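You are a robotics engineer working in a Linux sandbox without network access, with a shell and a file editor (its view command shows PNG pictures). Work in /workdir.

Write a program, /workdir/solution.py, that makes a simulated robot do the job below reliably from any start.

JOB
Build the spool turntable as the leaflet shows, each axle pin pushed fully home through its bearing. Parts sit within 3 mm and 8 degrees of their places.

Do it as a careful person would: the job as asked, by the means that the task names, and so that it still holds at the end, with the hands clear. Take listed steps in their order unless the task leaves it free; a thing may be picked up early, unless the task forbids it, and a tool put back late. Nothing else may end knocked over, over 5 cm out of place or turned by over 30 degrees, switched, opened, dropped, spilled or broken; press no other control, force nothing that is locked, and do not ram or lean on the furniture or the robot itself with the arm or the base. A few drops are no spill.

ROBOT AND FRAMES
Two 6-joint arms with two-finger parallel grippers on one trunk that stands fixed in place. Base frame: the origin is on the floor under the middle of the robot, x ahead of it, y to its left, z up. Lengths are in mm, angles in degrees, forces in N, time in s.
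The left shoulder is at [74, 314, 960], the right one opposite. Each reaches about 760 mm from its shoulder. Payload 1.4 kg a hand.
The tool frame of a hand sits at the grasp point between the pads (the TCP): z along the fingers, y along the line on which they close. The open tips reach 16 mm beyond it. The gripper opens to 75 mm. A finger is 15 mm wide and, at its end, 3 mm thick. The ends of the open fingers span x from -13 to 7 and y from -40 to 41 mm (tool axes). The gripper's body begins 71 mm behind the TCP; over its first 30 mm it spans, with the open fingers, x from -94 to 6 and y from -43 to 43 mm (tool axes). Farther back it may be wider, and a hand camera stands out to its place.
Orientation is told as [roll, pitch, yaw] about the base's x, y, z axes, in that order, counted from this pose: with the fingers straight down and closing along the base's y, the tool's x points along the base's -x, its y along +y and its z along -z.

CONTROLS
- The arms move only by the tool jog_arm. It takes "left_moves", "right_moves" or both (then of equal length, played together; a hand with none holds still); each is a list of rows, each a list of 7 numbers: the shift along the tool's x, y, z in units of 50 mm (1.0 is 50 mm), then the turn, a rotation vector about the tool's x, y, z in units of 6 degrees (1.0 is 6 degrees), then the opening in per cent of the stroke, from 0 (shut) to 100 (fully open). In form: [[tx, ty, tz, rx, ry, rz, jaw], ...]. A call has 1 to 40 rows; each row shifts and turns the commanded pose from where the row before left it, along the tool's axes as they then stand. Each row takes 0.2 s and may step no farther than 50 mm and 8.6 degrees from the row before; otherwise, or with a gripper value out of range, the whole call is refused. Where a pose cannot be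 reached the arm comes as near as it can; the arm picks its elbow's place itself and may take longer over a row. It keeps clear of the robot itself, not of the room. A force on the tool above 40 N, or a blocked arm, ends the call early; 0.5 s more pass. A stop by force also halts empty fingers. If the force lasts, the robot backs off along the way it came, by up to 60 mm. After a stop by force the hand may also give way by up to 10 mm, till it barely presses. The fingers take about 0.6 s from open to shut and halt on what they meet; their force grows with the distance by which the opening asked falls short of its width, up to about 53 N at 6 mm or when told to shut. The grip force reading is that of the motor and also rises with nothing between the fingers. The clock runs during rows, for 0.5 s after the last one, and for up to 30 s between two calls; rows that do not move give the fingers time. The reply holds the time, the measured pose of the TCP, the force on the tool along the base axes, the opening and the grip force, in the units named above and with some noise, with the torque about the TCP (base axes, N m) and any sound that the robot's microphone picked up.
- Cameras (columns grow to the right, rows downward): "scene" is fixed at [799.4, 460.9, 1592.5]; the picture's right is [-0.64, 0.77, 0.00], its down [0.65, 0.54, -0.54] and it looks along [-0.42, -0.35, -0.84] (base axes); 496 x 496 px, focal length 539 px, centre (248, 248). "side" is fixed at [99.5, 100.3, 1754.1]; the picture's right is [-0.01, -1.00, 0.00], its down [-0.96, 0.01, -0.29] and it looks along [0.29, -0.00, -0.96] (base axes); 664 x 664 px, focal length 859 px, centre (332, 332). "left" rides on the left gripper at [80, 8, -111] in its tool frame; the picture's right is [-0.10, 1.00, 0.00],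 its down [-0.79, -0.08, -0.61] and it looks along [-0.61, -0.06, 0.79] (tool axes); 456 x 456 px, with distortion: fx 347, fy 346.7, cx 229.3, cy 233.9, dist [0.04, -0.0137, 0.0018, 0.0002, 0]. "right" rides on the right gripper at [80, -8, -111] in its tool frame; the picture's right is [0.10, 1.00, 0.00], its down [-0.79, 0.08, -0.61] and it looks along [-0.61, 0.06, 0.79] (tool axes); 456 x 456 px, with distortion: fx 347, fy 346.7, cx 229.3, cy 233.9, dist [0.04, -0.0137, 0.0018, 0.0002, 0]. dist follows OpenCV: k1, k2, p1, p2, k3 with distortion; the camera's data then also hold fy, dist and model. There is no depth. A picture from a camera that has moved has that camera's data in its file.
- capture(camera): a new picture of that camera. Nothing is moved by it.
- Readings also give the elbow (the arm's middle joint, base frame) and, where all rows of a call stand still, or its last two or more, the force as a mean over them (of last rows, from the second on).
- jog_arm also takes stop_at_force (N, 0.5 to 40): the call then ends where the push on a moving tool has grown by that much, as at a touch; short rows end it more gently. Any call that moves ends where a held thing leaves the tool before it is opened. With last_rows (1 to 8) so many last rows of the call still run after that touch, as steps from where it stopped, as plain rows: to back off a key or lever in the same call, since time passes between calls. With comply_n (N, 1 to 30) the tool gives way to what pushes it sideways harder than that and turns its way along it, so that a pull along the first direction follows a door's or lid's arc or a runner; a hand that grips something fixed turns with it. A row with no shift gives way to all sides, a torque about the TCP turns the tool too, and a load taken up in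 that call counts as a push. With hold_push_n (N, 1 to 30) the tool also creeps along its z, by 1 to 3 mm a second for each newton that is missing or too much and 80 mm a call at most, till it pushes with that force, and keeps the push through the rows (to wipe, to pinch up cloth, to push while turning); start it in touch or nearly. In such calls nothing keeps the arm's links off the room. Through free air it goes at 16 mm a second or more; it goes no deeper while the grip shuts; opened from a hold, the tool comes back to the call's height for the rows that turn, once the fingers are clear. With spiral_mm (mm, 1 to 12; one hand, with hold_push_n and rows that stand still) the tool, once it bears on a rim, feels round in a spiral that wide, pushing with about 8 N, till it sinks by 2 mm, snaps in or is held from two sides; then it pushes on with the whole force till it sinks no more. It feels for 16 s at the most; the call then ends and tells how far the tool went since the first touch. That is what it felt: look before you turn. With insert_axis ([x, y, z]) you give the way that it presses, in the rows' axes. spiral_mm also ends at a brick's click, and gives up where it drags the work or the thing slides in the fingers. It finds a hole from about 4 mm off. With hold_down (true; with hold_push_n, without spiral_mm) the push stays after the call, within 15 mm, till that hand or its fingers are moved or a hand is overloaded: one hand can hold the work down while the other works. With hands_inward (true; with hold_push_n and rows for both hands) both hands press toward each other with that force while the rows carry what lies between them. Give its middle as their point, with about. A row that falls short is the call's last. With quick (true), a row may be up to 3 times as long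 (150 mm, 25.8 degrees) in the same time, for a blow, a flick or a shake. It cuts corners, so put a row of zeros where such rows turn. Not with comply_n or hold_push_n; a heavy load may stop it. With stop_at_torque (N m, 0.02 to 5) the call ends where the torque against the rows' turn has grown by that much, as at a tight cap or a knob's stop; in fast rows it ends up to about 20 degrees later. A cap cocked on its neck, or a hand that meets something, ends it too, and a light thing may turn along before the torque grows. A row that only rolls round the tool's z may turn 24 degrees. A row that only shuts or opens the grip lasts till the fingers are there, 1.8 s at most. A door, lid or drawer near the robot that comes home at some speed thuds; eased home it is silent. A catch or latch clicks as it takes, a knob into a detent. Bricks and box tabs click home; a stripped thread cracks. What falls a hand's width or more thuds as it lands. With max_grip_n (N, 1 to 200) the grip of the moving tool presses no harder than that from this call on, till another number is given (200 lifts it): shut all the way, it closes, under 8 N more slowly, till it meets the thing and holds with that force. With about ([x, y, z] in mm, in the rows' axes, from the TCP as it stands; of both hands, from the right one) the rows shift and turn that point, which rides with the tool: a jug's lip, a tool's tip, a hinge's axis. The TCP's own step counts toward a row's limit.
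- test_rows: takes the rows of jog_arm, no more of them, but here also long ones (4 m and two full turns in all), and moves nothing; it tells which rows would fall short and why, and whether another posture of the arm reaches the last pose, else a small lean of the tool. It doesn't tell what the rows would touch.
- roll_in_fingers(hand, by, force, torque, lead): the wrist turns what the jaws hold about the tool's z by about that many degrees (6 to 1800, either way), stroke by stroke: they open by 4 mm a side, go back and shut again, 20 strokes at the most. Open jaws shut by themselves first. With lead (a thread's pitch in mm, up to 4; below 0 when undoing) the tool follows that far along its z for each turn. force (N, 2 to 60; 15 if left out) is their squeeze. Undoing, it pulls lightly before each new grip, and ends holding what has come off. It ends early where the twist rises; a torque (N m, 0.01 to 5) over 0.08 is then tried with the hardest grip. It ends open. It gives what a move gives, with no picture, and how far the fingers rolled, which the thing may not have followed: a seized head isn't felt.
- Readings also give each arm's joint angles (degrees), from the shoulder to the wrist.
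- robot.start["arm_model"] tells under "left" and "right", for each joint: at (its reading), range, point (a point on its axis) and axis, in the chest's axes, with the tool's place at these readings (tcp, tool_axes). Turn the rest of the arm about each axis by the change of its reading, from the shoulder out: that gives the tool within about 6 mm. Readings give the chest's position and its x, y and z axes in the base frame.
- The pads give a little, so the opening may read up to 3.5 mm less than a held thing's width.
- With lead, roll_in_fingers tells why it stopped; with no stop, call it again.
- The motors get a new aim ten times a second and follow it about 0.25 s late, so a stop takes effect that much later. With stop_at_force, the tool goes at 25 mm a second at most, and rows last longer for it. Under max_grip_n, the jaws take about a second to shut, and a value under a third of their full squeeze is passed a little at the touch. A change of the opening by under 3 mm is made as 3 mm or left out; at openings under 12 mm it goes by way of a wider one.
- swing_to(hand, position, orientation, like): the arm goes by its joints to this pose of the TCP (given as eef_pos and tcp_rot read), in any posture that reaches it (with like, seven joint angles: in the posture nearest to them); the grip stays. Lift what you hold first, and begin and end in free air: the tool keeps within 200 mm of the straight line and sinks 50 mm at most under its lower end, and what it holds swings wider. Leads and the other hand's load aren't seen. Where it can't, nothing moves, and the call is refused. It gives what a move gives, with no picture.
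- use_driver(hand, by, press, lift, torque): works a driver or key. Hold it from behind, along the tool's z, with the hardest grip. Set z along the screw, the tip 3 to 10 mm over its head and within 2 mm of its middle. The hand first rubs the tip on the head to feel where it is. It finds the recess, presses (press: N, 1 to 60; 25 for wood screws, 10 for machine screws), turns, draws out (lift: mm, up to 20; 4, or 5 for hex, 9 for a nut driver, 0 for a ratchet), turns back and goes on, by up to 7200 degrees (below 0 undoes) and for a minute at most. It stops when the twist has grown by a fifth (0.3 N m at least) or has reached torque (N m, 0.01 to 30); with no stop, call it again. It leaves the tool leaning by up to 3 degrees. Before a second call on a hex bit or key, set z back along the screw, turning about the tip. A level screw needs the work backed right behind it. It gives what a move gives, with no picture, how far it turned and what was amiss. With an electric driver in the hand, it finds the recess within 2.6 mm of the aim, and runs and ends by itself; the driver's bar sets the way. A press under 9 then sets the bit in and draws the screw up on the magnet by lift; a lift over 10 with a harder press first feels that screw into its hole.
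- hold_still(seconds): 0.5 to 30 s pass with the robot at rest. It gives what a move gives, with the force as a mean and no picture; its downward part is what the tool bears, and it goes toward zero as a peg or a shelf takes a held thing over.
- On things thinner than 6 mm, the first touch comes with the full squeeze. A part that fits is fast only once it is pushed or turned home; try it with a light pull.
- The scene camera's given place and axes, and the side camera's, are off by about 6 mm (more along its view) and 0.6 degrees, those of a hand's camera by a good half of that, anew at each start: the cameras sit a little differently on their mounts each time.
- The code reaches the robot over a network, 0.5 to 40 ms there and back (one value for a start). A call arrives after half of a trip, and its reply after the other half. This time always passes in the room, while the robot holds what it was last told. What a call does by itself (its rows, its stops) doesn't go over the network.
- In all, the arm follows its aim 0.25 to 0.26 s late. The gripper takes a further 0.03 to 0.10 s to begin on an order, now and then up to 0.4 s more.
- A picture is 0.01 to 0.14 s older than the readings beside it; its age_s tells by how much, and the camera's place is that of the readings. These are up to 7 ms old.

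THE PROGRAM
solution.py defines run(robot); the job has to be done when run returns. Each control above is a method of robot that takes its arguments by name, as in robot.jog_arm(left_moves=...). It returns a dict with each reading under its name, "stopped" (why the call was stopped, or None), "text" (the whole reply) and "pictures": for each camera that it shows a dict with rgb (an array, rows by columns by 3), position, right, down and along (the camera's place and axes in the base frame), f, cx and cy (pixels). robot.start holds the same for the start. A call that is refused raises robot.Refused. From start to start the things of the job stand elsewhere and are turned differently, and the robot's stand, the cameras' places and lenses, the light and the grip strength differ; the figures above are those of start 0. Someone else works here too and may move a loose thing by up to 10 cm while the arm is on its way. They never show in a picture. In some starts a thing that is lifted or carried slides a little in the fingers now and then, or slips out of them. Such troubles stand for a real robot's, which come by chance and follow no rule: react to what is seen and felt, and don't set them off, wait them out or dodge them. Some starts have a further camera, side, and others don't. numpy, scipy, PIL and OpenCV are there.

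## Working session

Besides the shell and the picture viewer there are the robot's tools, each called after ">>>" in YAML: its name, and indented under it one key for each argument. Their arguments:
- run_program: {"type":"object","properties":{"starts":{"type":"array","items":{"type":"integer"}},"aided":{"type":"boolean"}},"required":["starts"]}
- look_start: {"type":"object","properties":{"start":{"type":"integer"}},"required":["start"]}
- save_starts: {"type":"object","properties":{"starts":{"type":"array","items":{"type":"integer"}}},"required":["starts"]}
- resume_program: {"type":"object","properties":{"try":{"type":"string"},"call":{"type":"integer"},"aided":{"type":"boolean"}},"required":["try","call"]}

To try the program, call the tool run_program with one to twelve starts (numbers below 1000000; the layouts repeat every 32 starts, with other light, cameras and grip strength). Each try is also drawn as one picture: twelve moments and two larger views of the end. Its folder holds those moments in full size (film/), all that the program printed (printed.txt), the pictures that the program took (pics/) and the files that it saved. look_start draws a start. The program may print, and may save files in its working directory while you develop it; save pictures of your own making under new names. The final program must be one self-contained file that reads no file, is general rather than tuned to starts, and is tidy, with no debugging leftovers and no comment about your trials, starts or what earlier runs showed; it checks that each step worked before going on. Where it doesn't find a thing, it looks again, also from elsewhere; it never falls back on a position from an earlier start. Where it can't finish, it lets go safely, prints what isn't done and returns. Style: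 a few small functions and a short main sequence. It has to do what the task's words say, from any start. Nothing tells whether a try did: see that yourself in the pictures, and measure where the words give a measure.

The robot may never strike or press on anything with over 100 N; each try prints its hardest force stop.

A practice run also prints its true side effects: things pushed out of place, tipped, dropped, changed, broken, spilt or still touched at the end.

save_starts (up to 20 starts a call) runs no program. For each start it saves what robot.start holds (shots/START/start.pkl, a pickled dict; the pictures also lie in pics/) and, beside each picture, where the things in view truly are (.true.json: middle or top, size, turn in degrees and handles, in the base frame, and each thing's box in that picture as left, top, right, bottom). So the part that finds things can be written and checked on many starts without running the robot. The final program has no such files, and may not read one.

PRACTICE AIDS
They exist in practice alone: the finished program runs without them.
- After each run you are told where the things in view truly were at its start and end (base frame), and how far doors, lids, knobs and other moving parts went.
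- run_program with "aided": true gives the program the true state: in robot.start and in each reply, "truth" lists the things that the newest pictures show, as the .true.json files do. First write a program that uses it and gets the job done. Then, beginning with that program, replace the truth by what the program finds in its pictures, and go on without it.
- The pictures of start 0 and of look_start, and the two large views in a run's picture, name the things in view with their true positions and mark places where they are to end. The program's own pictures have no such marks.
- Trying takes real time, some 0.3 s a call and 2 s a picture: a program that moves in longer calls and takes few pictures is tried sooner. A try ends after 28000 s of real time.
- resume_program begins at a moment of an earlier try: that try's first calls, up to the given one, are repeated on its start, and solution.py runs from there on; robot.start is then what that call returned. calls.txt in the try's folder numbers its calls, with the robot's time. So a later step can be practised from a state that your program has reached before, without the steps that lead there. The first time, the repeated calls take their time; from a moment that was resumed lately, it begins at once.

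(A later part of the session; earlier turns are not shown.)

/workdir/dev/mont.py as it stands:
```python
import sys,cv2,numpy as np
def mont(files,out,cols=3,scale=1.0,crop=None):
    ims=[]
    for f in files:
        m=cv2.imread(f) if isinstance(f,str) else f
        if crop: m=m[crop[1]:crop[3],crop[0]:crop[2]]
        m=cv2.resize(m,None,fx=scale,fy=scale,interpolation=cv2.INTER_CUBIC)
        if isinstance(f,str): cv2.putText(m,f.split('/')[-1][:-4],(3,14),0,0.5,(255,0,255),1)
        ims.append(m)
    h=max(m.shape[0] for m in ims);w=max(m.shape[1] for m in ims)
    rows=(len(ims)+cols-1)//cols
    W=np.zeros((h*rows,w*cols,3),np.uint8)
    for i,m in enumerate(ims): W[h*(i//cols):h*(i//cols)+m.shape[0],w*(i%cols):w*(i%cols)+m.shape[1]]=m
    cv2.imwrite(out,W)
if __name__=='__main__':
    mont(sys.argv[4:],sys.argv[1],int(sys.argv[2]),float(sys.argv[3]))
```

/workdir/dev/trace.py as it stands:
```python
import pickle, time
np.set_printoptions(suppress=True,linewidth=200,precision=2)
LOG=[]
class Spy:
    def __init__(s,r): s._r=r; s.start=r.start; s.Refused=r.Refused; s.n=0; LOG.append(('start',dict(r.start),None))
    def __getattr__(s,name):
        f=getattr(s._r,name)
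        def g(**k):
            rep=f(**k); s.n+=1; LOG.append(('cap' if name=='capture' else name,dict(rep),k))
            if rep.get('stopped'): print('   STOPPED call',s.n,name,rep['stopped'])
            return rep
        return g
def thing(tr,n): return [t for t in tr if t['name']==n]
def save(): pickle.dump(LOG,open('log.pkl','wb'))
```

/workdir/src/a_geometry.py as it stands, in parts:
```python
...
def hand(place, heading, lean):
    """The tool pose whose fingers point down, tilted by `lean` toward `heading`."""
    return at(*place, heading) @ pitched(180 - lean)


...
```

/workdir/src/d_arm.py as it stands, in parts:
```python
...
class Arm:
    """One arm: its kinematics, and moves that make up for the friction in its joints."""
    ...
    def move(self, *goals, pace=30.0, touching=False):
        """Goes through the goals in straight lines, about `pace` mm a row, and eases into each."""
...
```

>>> run_program:
  starts: [3]
  aided: true

```text
start 3: the program ran to its end; ended at 297 s after 129 calls; force stops 0; side effects: none; picture: runs/010_start3/film.png
truly, at the start (base frame, mm): teal turntable base middle [378.0, 39.0, 748.0], turned 131.0 degrees; skate bearing middle [512.0, 267.0, 750.0], turned -131.0 degrees; yellow axle pin middle [383.0, 294.0, 745.0], turned -72.0 degrees; skate bearing middle [524.0, 222.0, 750.0], turned -131.0 degrees; yellow axle pin middle [398.0, 250.0, 745.0], turned -72.0 degrees; skate bearing middle [536.0, 178.0, 750.0], turned -132.0 degrees; yellow axle pin middle [412.0, 207.0, 745.0], turned -72.0 degrees; skate bearing middle [547.0, 135.0, 751.0], turned -75.0 degrees; orange spool platter middle [486.0, -201.0, 746.0], turned 19.0 degrees; pin board middle [397.0, 250.0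, 736.0], turned -72.0 degrees; bearing stand middle [530.0, 201.0, 741.0], turned -75.0 degrees
truly, at the end (base frame, mm): teal turntable base middle [378.0, 39.0, 748.0], turned 131.0 degrees; skate bearing middle [512.0, 267.0, 750.0], turned -131.0 degrees; yellow axle pin middle [383.0, 294.0, 745.0], turned -72.0 degrees; skate bearing middle [524.0, 222.0, 750.0], turned -131.0 degrees; yellow axle pin middle [398.0, 250.0, 745.0], turned -72.0 degrees; skate bearing middle [536.0, 178.0, 750.0], turned -132.0 degrees; yellow axle pin middle [412.0, 207.0, 745.0], turned -72.0 degrees; skate bearing middle [547.0, 135.0, 751.0], turned -75.0 degrees; orange spool platter middle [486.0, -201.0, 746.0], turned 19.0 degrees; pin board middle [397.0, 250.0, 736.0], turned -72.0 degrees; bearing stand middle [530.0, 201.0, 741.0], turned -75.0 degrees; turntable leaflet middle [729.0, 235.0, 863.0], turned -90.0 degrees; winder leaflet middle [731.0, -190.0, 863.0], turned 90.0 degrees
move err [-5.74  1.02 -1.32 -0.23 -1.    0.25] bias [-0.02 -0.25 -0.17 -0.27  0.15 -0.2 ] band [0.4  1.38 0.84 0.72 0.54 0.51]
   2 [-0.06 -0.11 -0.06  0.24  0.1  -0.08]
   2 [ 0.26  0.01 -0.3   0.23  0.7   0.33]
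   6 [ 0.68 -0.59 -0.06  0.14  0.5  -0.08]
   4 [ 0.26  0.1   0.49 -0.24  0.2   0.65]
   6 [ 0.64  0.08  0.33 -0.24  0.5   0.08]
   4 [-0.46  0.14 -0.13 -0.26 -0.2  -0.08]
   slide -14 [ 0.7 -0.4  1.1]
   slide 0 [ 0.   1.  -0.8]
   slide -14 [ 1.  -0.5  1.1]
move err [ 0.05 -1.43  0.9   0.27  0.2   0.39] bias [ 0.04 -0.07 -0.28  0.18  0.01 -0.15] band [0.41 1.14 0.81 0.85 0.82 0.78]
   5 [ 0.15 -0.31  0.01 -0.37  0.6   0.69]
   6 [ 0.56 -0.34  0.24  0.04  0.6   0.79]
   6 [-0.45 -0.11 -0.51 -1.78  1.6   0.07]
   6 [ 0.23 -0.39  0.71 -0.55  0.7   0.29]
   6 [ 1.19  0.91  0.48 -1.22 -0.1  -0.1 ]
   2 [-0.41 -0.29  0.47 -0.54 -0.5  -0.79]
   slide -14 [-0.8  0.8 -0.4]
   slide 0 [ 1.5 -0.6  1.1]
   slide -14 [ 1.  -0.2  1.9]
move err [ 3.12  1.08  2.84 -0.07  0.3  -0.36] bias [-0.04 -0.06 -0.16 -0.06  0.11  0.19] band [0.42 1.21 0.85 0.75 0.77 0.74]
   6 [ 0.3  -0.12  1.18 -0.23 -0.1   0.36]
   1 [ 0.01 -0.2   0.   -0.18 -0.4  -0.18]
   6 [ 0.4  -0.13  0.9   0.04 -0.4   0.09]
   6 [ 0.72  0.12  0.38  0.13 -0.3  -0.36]
   2 [ 0.37 -0.45  0.02  0.89 -0.4  -0.46]
   6 [-0.73  0.13 -0.78  0.89 -0.2  -0.46]
   slide -14 [ 0.  -0.3 -0.4]
   slide 0 [ 1.2 -0.1  1.5]
   slide -14 [-0.5  0.3 -0.7]
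move err [ 0.26  0.27  0.34 -0.38 -0.1  -0.29] bias [ 0.02 -0.09 -0.33  0.17  0.12  0.24] band [0.41 1.41 0.88 0.87 0.83 0.77]
   4 [ 0.06  0.29  0.35 -0.19 -0.19  1.16]
   6 [ 0.03 -0.16  0.96 -0.57 -0.1   0.1 ]
   4 [-0.5   0.35  0.02 -0.31 -0.1  -1.16]
   6 [ 0.    0.41  0.84 -0.28  0.3  -0.68]
   4 [-0.12 -0.27 -0.2   0.36 -0.4   0.97]
   6 [ 0.   -0.48 -0.58  0.68 -0.4   0.68]
   slide -14 [ 0.4 -0.2  0.5]
   slide 0 [-0.7  0.5 -1.2]
   slide -14 [ 1.  -0.2  0.4]
bias [ 0.02  0.05 -0.55  0.1   0.03  0.14] band [0.41 1.4  0.87 0.62 0.79 0.66]
```

```bash
cd /workdir && cat > dev/e7.py <<'EOF'
def run(robot):
    robot=Spy(robot); L,R=Arm(robot,'left'),Arm(robot,'right')
    R.move(hand([270,-380,980],0,5),pace=45)
    for T in [hand([320,220,1000],0,10),hand([440,180,980],0,15),hand([350,40,1000],-20,12)]:
        L.move(T,pace=45); robot.capture(camera='left')
    L.move(hand([270,380,980],0,5),pace=45)
    for T in [hand([340,-220,1000],0,10),hand([390,-60,990],15,15)]:
        R.move(T,pace=45); robot.capture(camera='right')
    save()
EOF
cat src/a_geometry.py src/d_arm.py dev/trace.py dev/e7.py > solution.py
```

```text
(no output)
```

>>> run_program:
  starts: [2,4,15,21,22,26,28,19]
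  aided: true

```text
start 2: the program ran to its end; ended at 22 s after 12 calls; force stops 0; side effects: none; picture: runs/011_start2/film.png
truly, at the start (base frame, mm): teal turntable base middle [448.0, 42.0, 748.0], turned 71.0 degrees; skate bearing middle [532.0, 321.0, 750.0], turned -150.0 degrees; yellow axle pin middle [390.0, 284.0, 745.0], turned -57.0 degrees; skate bearing middle [528.0, 275.0, 750.0], turned -150.0 degrees; yellow axle pin middle [415.0, 246.0, 745.0], turned -57.0 degrees; skate bearing middle [525.0, 229.0, 750.0], turned -151.0 degrees; yellow axle pin middle [440.0, 208.0, 745.0], turned -57.0 degrees; skate bearing middle [522.0, 185.0, 751.0], turned -94.0 degrees; orange spool platter middle [486.0, -182.0, 746.0], turned 137.0 degrees; red scrap tray middle [510.0, 620.0, 741.0], turned -90.0 degrees; knurled collar middle [400.0, 800.0, 736.0], turned -90.0 degrees; blue silicone sock middle [470.0, 750.0, 744.0], turned -90.0 degrees; pin board middle [414.0, 246.0, 736.0], turned -57.0 degrees
truly, at the end (base frame, mm): teal turntable base middle [448.0, 42.0, 748.0], turned 71.0 degrees; skate bearing middle [532.0, 321.0, 750.0], turned -150.0 degrees; yellow axle pin middle [390.0, 284.0, 745.0], turned -57.0 degrees; skate bearing middle [528.0, 275.0, 750.0], turned -150.0 degrees; yellow axle pin middle [415.0, 246.0, 745.0], turned -57.0 degrees; skate bearing middle [525.0, 229.0, 750.0], turned -151.0 degrees; yellow axle pin middle [440.0, 208.0, 745.0], turned -57.0 degrees; skate bearing middle [522.0, 185.0, 751.0], turned -94.0 degrees; orange spool platter middle [486.0, -182.0, 746.0], turned 137.0 degrees; pin board middle [414.0, 246.0, 736.0], turned -57.0 degrees; bearing stand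 middle [527.0, 253.0, 741.0], turned -94.0 degrees; winder leaflet middle [731.0, -140.0, 863.0], turned 90.0 degrees; red scrap tray middle [510.0, 620.0, 741.0], turned -90.0 degrees

start 4: the program ran to its end; ended at 22 s after 12 calls; force stops 0; side effects: none; picture: runs/011_start4/film.png
truly, at the start (base frame, mm): teal turntable base middle [488.0, -52.0, 748.0], turned 88.0 degrees; skate bearing middle [613.0, 248.0, 750.0], turned -149.0 degrees; yellow axle pin middle [521.0, 260.0, 745.0], turned -110.0 degrees; skate bearing middle [610.0, 202.0, 750.0], turned -150.0 degrees; yellow axle pin middle [505.0, 217.0, 745.0], turned -110.0 degrees; skate bearing middle [607.0, 156.0, 750.0], turned -150.0 degrees; yellow axle pin middle [489.0, 173.0, 745.0], turned -110.0 degrees; skate bearing middle [605.0, 112.0, 751.0], turned -93.0 degrees; orange spool platter middle [495.0, -223.0, 746.0], turned 99.0 degrees; knurled collar middle [450.0, 700.0, 736.0], turned -90.0 degrees; blue silicone sock middle [520.0, 650.0, 744.0], turned -90.0 degrees; red scrap tray middle [560.0, 520.0, 741.0], turned -90.0 degrees; orange cooling duct middle [610.0, 660.0, 748.0], turned -90.0 degrees; pin board middle [505.0, 217.0, 736.0], turned -110.0 degrees
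truly, at the end (base frame, mm): teal turntable base middle [488.0, -52.0, 748.0], turned 88.0 degrees; skate bearing middle [613.0, 248.0, 750.0], turned -149.0 degrees; yellow axle pin middle [521.0, 260.0, 745.0], turned -110.0 degrees; skate bearing middle [610.0, 202.0, 750.0], turned -150.0 degrees; yellow axle pin middle [505.0, 217.0, 745.0], turned -110.0 degrees; skate bearing middle [607.0, 156.0, 750.0], turned -150.0 degrees; yellow axle pin middle [489.0, 173.0, 745.0], turned -110.0 degrees; skate bearing middle [605.0, 112.0, 751.0], turned -93.0 degrees; orange spool platter middle [495.0, -223.0, 746.0], turned 99.0 degrees; pin board middle [505.0, 217.0, 736.0], turned -110.0 degrees; red scrap tray middle [560.0, 520.0, 741.0], turned -90.0 degrees; bearing stand middle [609.0, 180.0, 741.0], turned -93.0 degrees; blue silicone sock middle [520.0, 650.0, 744.0], turned -90.0 degrees; knurled collar middle [450.0, 700.0, 736.0], turned -90.0 degrees

start 15: the program ran to its end; ended at 21 s after 12 calls; force stops 0; side effects: none; picture: runs/011_start15/film.png
truly, at the start (base frame, mm): teal turntable base middle [537.0, 15.0, 748.0], turned 29.0 degrees; skate bearing middle [583.0, 331.0, 750.0], turned -147.0 degrees; yellow axle pin middle [486.0, 255.0, 745.0], turned -115.0 degrees; skate bearing middle [582.0, 285.0, 750.0], turned -148.0 degrees; yellow axle pin middle [467.0, 213.0, 745.0], turned -115.0 degrees; skate bearing middle [580.0, 239.0, 750.0], turned -148.0 degrees; yellow axle pin middle [447.0, 171.0, 745.0], turned -115.0 degrees; skate bearing middle [579.0, 195.0, 751.0], turned -92.0 degrees; orange spool platter middle [555.0, -168.0, 746.0], turned 165.0 degrees; pin board middle [466.0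, 213.0, 736.0], turned -115.0 degrees
truly, at the end (base frame, mm): teal turntable base middle [537.0, 15.0, 748.0], turned 29.0 degrees; skate bearing middle [583.0, 331.0, 750.0], turned -147.0 degrees; yellow axle pin middle [486.0, 255.0, 745.0], turned -115.0 degrees; skate bearing middle [582.0, 285.0, 750.0], turned -148.0 degrees; yellow axle pin middle [467.0, 213.0, 745.0], turned -115.0 degrees; skate bearing middle [580.0, 239.0, 750.0], turned -148.0 degrees; yellow axle pin middle [447.0, 171.0, 745.0], turned -115.0 degrees; skate bearing middle [579.0, 195.0, 751.0], turned -92.0 degrees; orange spool platter middle [555.0, -168.0, 746.0], turned 165.0 degrees; pin board middle [466.0, 213.0, 736.0], turned -115.0 degrees; bearing stand middle [581.0, 263.0, 741.0], turned -92.0 degrees

start 21: the program ran to its end; ended at 20 s after 12 calls; force stops 0; side effects: none; picture: runs/011_start21/film.png
truly, at the start (base frame, mm): teal turntable base middle [538.0, 36.0, 748.0], turned -158.0 degrees; skate bearing middle [666.0, 208.0, 750.0], turned -146.0 degrees; yellow axle pin middle [456.0, 279.0, 745.0], turned -64.0 degrees; skate bearing middle [666.0, 162.0, 750.0], turned -146.0 degrees; yellow axle pin middle [476.0, 237.0, 745.0], turned -64.0 degrees; skate bearing middle [666.0, 116.0, 750.0], turned -147.0 degrees; yellow axle pin middle [496.0, 196.0, 745.0], turned -64.0 degrees; skate bearing middle [666.0, 72.0, 751.0], turned -90.0 degrees; orange spool platter middle [529.0, -253.0, 746.0], turned -23.0 degrees; pin board middle [476.0, 237.0, 736.0], turned -64.0 degrees; bearing stand middle [666.0, 140.0, 741.0], turned -90.0 degrees
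truly, at the end (base frame, mm): teal turntable base middle [538.0, 36.0, 748.0], turned -158.0 degrees; skate bearing middle [666.0, 208.0, 750.0], turned -146.0 degrees; yellow axle pin middle [456.0, 279.0, 745.0], turned -64.0 degrees; skate bearing middle [666.0, 162.0, 750.0], turned -146.0 degrees; yellow axle pin middle [476.0, 237.0, 745.0], turned -64.0 degrees; skate bearing middle [666.0, 116.0, 750.0], turned -147.0 degrees; yellow axle pin middle [496.0, 196.0, 745.0], turned -64.0 degrees; skate bearing middle [666.0, 72.0, 751.0], turned -90.0 degrees; orange spool platter middle [529.0, -253.0, 746.0], turned -23.0 degrees; pin board middle [476.0, 237.0, 736.0], turned -64.0 degrees; bearing stand middle [666.0, 140.0, 741.0], turned -90.0 degrees

start 22: the program ran to its end; ended at 21 s after 12 calls; force stops 0; side effects: none; picture: runs/011_start22/film.png
truly, at the start (base frame, mm): teal turntable base middle [493.0, -44.0, 748.0], turned -33.0 degrees; skate bearing middle [617.0, 287.0, 750.0], turned -141.0 degrees; yellow axle pin middle [474.0, 185.0, 745.0], turned -94.0 degrees; skate bearing middle [621.0, 241.0, 750.0], turned -141.0 degrees; yellow axle pin middle [471.0, 140.0, 745.0], turned -94.0 degrees; skate bearing middle [625.0, 195.0, 750.0], turned -142.0 degrees; yellow axle pin middle [468.0, 94.0, 745.0], turned -94.0 degrees; skate bearing middle [629.0, 151.0, 751.0], turned -85.0 degrees; orange spool platter middle [528.0, -281.0, 746.0], turned -23.0 degrees; knurled collar middle [450.0, 700.0, 736.0], turned -90.0 degrees; pin board middle [470.0, 140.0, 736.0], turned -94.0 degrees; red scrap tray middle [560.0, 520.0, 741.0], turned -90.0 degrees
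truly, at the end (base frame, mm): teal turntable base middle [493.0, -44.0, 748.0], turned -33.0 degrees; skate bearing middle [617.0, 287.0, 750.0], turned -141.0 degrees; yellow axle pin middle [474.0, 185.0, 745.0], turned -94.0 degrees; skate bearing middle [621.0, 241.0, 750.0], turned -141.0 degrees; yellow axle pin middle [471.0, 140.0, 745.0], turned -94.0 degrees; skate bearing middle [625.0, 195.0, 750.0], turned -142.0 degrees; yellow axle pin middle [468.0, 94.0, 745.0], turned -94.0 degrees; skate bearing middle [629.0, 151.0, 751.0], turned -85.0 degrees; orange spool platter middle [528.0, -281.0, 746.0], turned -23.0 degrees; pin board middle [470.0, 140.0, 736.0], turned -94.0 degrees; red scrap tray middle [560.0, 520.0, 741.0], turned -90.0 degrees; bearing stand middle [623.0, 219.0, 741.0], turned -85.0 degrees

start 26: the program ran to its end; ended at 22 s after 12 calls; force stops 0; side effects: none; picture: runs/011_start26/film.png
truly, at the start (base frame, mm): teal turntable base middle [533.0, 36.0, 748.0], turned -61.0 degrees; skate bearing middle [588.0, 336.0, 750.0], turned -136.0 degrees; yellow axle pin middle [453.0, 343.0, 745.0], turned -76.0 degrees; skate bearing middle [596.0, 290.0, 750.0], turned -137.0 degrees; yellow axle pin middle [464.0, 299.0, 745.0], turned -76.0 degrees; skate bearing middle [603.0, 245.0, 750.0], turned -138.0 degrees; yellow axle pin middle [476.0, 254.0, 745.0], turned -76.0 degrees; skate bearing middle [610.0, 202.0, 751.0], turned -81.0 degrees; orange spool platter middle [572.0, -215.0, 746.0], turned -58.0 degrees; pin board middle [464.0, 299.0, 736.0], turned -76.0 degrees
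truly, at the end (base frame, mm): teal turntable base middle [533.0, 36.0, 748.0], turned -61.0 degrees; skate bearing middle [588.0, 336.0, 750.0], turned -136.0 degrees; yellow axle pin middle [453.0, 343.0, 745.0], turned -76.0 degrees; skate bearing middle [596.0, 290.0, 750.0], turned -137.0 degrees; yellow axle pin middle [464.0, 299.0, 745.0], turned -76.0 degrees; skate bearing middle [603.0, 245.0, 750.0], turned -138.0 degrees; yellow axle pin middle [476.0, 254.0, 745.0], turned -76.0 degrees; skate bearing middle [610.0, 202.0, 751.0], turned -81.0 degrees; orange spool platter middle [572.0, -215.0, 746.0], turned -58.0 degrees; pin board middle [464.0, 299.0, 736.0], turned -76.0 degrees; bearing stand middle [599.0, 269.0, 741.0], turned -81.0 degrees

start 28: the program ran to its end; ended at 21 s after 12 calls; force stops 0; side effects: none; picture: runs/011_start28/film.png
truly, at the start (base frame, mm): teal turntable base middle [532.0, -97.0, 748.0], turned -51.0 degrees; skate bearing middle [620.0, 184.0, 750.0], turned -179.0 degrees; yellow axle pin middle [462.0, 159.0, 745.0], turned -88.0 degrees; skate bearing middle [595.0, 146.0, 750.0], turned 180.0 degrees; yellow axle pin middle [463.0, 113.0, 745.0], turned -88.0 degrees; skate bearing middle [569.0, 108.0, 750.0], turned 179.0 degrees; yellow axle pin middle [464.0, 67.0, 745.0], turned -88.0 degrees; skate bearing middle [545.0, 71.0, 751.0], turned -124.0 degrees; orange spool platter middle [476.0, -342.0, 746.0], turned -34.0 degrees; knurled collar middle [450.0, 650.0, 736.0], turned -90.0 degrees; red scrap tray middle [560.0, 470.0, 741.0], turned -90.0 degrees; pin board middle [462.0, 113.0, 736.0], turned -88.0 degrees; orange cooling duct middle [610.0,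 610.0, 748.0], turned -90.0 degrees
truly, at the end (base frame, mm): teal turntable base middle [532.0, -97.0, 748.0], turned -51.0 degrees; skate bearing middle [620.0, 184.0, 750.0], turned -179.0 degrees; yellow axle pin middle [462.0, 159.0, 745.0], turned -88.0 degrees; skate bearing middle [595.0, 146.0, 750.0], turned 180.0 degrees; yellow axle pin middle [463.0, 113.0, 745.0], turned -88.0 degrees; skate bearing middle [569.0, 108.0, 750.0], turned 179.0 degrees; yellow axle pin middle [464.0, 67.0, 745.0], turned -88.0 degrees; skate bearing middle [545.0, 71.0, 751.0], turned -124.0 degrees; orange spool platter middle [476.0, -342.0, 746.0], turned -34.0 degrees; pin board middle [462.0, 113.0, 736.0], turned -88.0 degrees; bearing stand middle [582.0, 128.0, 741.0], turned -124.0 degrees; red scrap tray middle [560.0, 470.0, 741.0], turned -90.0 degrees

start 19: the program ran to its end; ended at 21 s after 12 calls; force stops 0; side effects: none; picture: runs/011_start19/film.png
truly, at the start (base frame, mm): teal turntable base middle [344.0, 65.0, 748.0], turned 122.0 degrees; skate bearing middle [532.0, 249.0, 750.0], turned -166.0 degrees; yellow axle pin middle [303.0, 315.0, 745.0], turned -93.0 degrees; skate bearing middle [517.0, 206.0, 750.0], turned -166.0 degrees; yellow axle pin middle [301.0, 269.0, 745.0], turned -93.0 degrees; skate bearing middle [501.0, 163.0, 750.0], turned -167.0 degrees; yellow axle pin middle [298.0, 223.0, 745.0], turned -93.0 degrees; skate bearing middle [486.0, 121.0, 751.0], turned -110.0 degrees; orange spool platter middle [370.0, -216.0, 746.0], turned 168.0 degrees; pin board middle [300.0, 269.0, 736.0], turned -93.0 degrees; bearing stand middle [509.0, 185.0, 741.0], turned -110.0 degrees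; turntable leaflet middle [679.0, 285.0, 863.0], turned -90.0 degrees
truly, at the end (base frame, mm): teal turntable base middle [344.0, 65.0, 748.0], turned 122.0 degrees; skate bearing middle [532.0, 249.0, 750.0], turned -166.0 degrees; yellow axle pin middle [303.0, 315.0, 745.0], turned -93.0 degrees; skate bearing middle [517.0, 206.0, 750.0], turned -166.0 degrees; yellow axle pin middle [301.0, 269.0, 745.0], turned -93.0 degrees; skate bearing middle [501.0, 163.0, 750.0], turned -167.0 degrees; yellow axle pin middle [298.0, 223.0, 745.0], turned -93.0 degrees; skate bearing middle [486.0, 121.0, 751.0], turned -110.0 degrees; orange spool platter middle [370.0, -216.0, 746.0], turned 168.0 degrees; pin board middle [300.0, 269.0, 736.0], turned -93.0 degrees; winder leaflet middle [681.0, -140.0, 863.0], turned 90.0 degrees; bearing stand middle [509.0, 185.0, 741.0], turned -110.0 degrees; red scrap tray middle [460.0, 620.0, 741.0], turned -90.0 degrees; turntable leaflet middle [679.0, 285.0, 863.0], turned -90.0 degrees
```

```bash
cd /workdir; python3 dev/mont.py pics/m1.png 10 0.42 $(ls runs/011*/pics/*.png | grep -v /000_)
```

```text
(no output)
```

View /workdir/pics/m1.png

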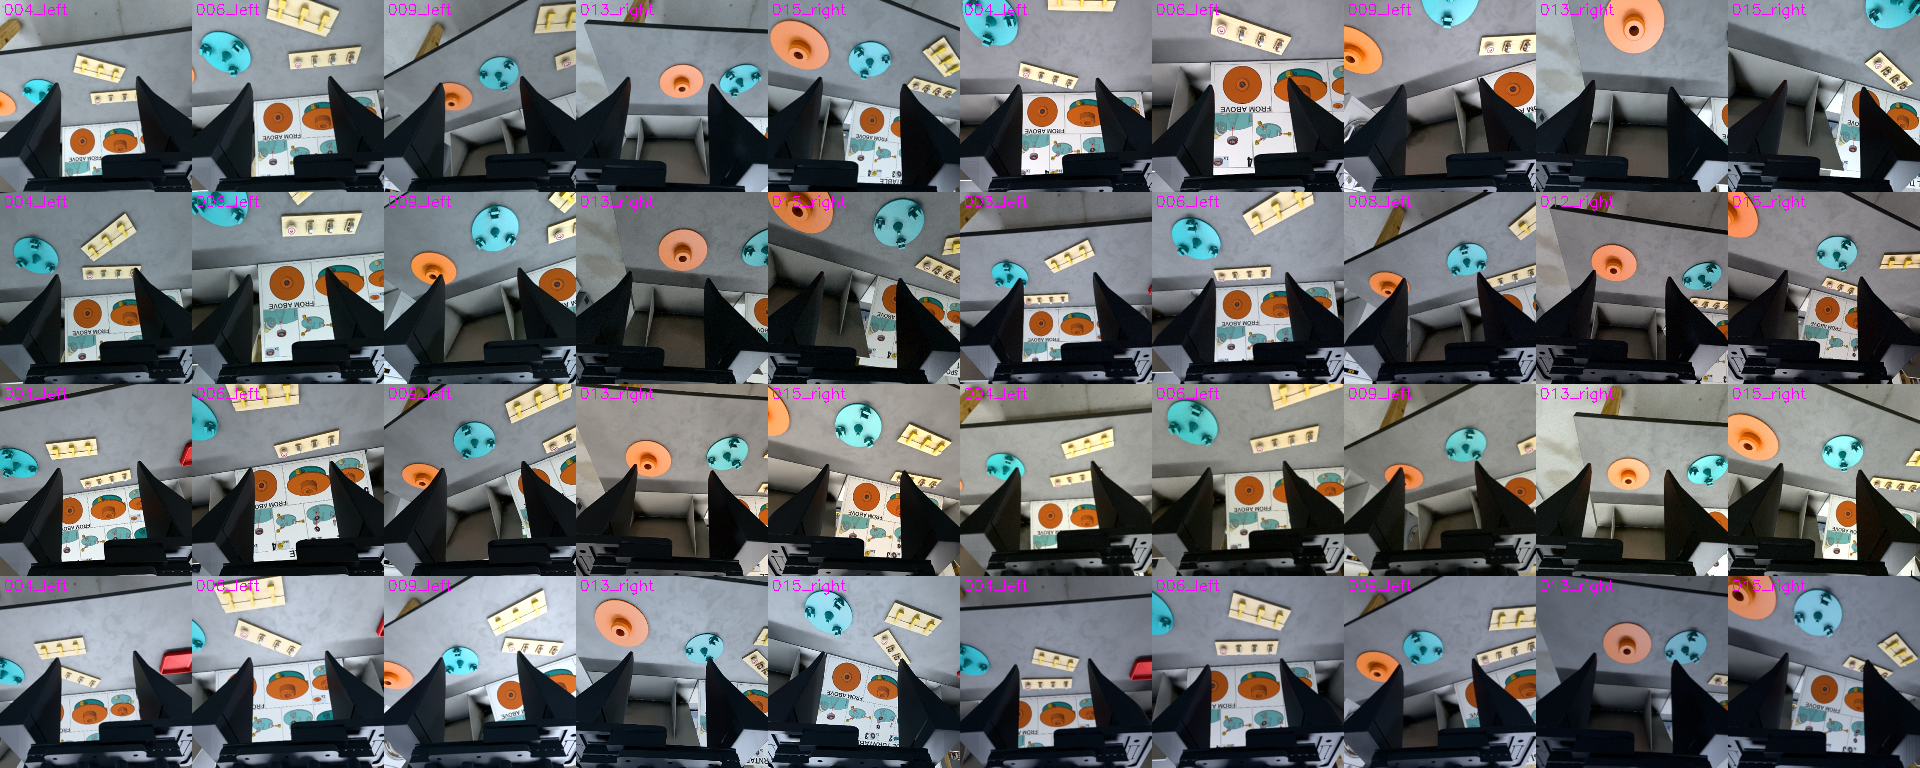

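```bash
cd /workdir && cat > dev/hs.py <<'EOF'
import cv2,glob,numpy as np,sys
sys.path.insert(0,'dev'); from mont import mont
def hs(f):
    v=cv2.GaussianBlur(cv2.imread(f)[...,::-1].astype(np.float32),(0,0),1)
    mx=v.max(2); g=v[(mx>60)&(mx<240)&(v.min(2)>.72*mx)]; w=np.median(g/g.mean(1,keepdims=True),0)
    h=cv2.cvtColor(v/w.astype(np.float32),cv2.COLOR_RGB2HSV)[:200]; return h[h[...,2]>40],w
out=[]
for fs in (glob.glob('runs/011*/pics/0[01][1-9]_*.png'),glob.glob('runs/007_start0/pics/0[0-4][1-9]_*.png')):
    H=np.zeros((100,360));W=[]
    for f in fs:
        h,w=hs(f); W.append(w); H+=np.histogram2d(h[:,1],(h[:,0]+30)%360,(100,360),((0,1),(0,360)))[0]
    print(np.min(W,0),np.max(W,0))
    m=cv2.resize(cv2.applyColorMap((np.log1p(H)/8*255).clip(0,255).astype(np.uint8),cv2.COLORMAP_JET),None,fx=4,fy=4,interpolation=0)[:,:1000].copy()
    for a in range(-30,220,10): cv2.putText(m,str(a),((a+30)*4,395),0,.4,(255,255,255)); cv2.line(m,((a+30)*4,0),((a+30)*4,400),(90,90,90))
    for s in range(0,100,10): cv2.putText(m,str(s),(970,s*4+10),0,.4,(255,255,255)); cv2.line(m,(0,s*4),(1000,s*4),(90,90,90))
    out.append(m)
mont(out,'pics/m1.png',1)
EOF
python3 dev/hs.py; python3 -c "
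import pickle
for n in ['stand_parts','board_parts','platter_parts']:
    import sys; sys.path.insert(0,'dev'); P,D=pickle.load(open(f'dev/{n}.pkl','rb')); print({k:round(float(v),2) for k,v in P.items()})
"; rm dev/*.pkl
```

```text
[0.91879296 0.9828787  0.9635817 ] [1.0350982 1.021199  1.0986252]
[0.9633611 0.9801196 1.0365418] [0.9831942 0.9876956 1.0524751]
{'L': 90.0, 'W': 24.81, 'th': 7.31, 'x0': -68.15, 'x1': -22.08, 'x2': 23.97, 'x3': 68.11, 'bz': 19.61, 'br': 10.92, 'bw': 3.38, 'ro': 8.17, 'ri': 4.4, 'rl': 12.84, 'rz': 14.43, 'ez': 12.0, 'el': 8.0, 'pr': 5.85, 'fz': 17.66, 'so': 9.31, 'si': 6.13, 'bore': 4.03, 'y0': 0.16, 'y3': 0.34}
{'L': 70.0, 'W': 27.81, 'th': 0.33, 'x0': -46.0, 'x1': 0.11, 'x2': 46.41, 'y0': -16.67, 'hl': 13.79, 'hw': 6.79, 'c': 0.03, 'sl': 21.15, 'sr': 3.76, 'tl': 0.88, 'tr': 2.62, 'r0': 8.4, 'r1': 16.14, 'rz': 3.12, 'rl': 70.17}
{'R': 70.0, 'th': 0.11, 'c': -0.01, 'hr': 21.05, 'hz': 28.87, 'tr': 19.09, 'tz': 31.24, 'br': 11.87}
```

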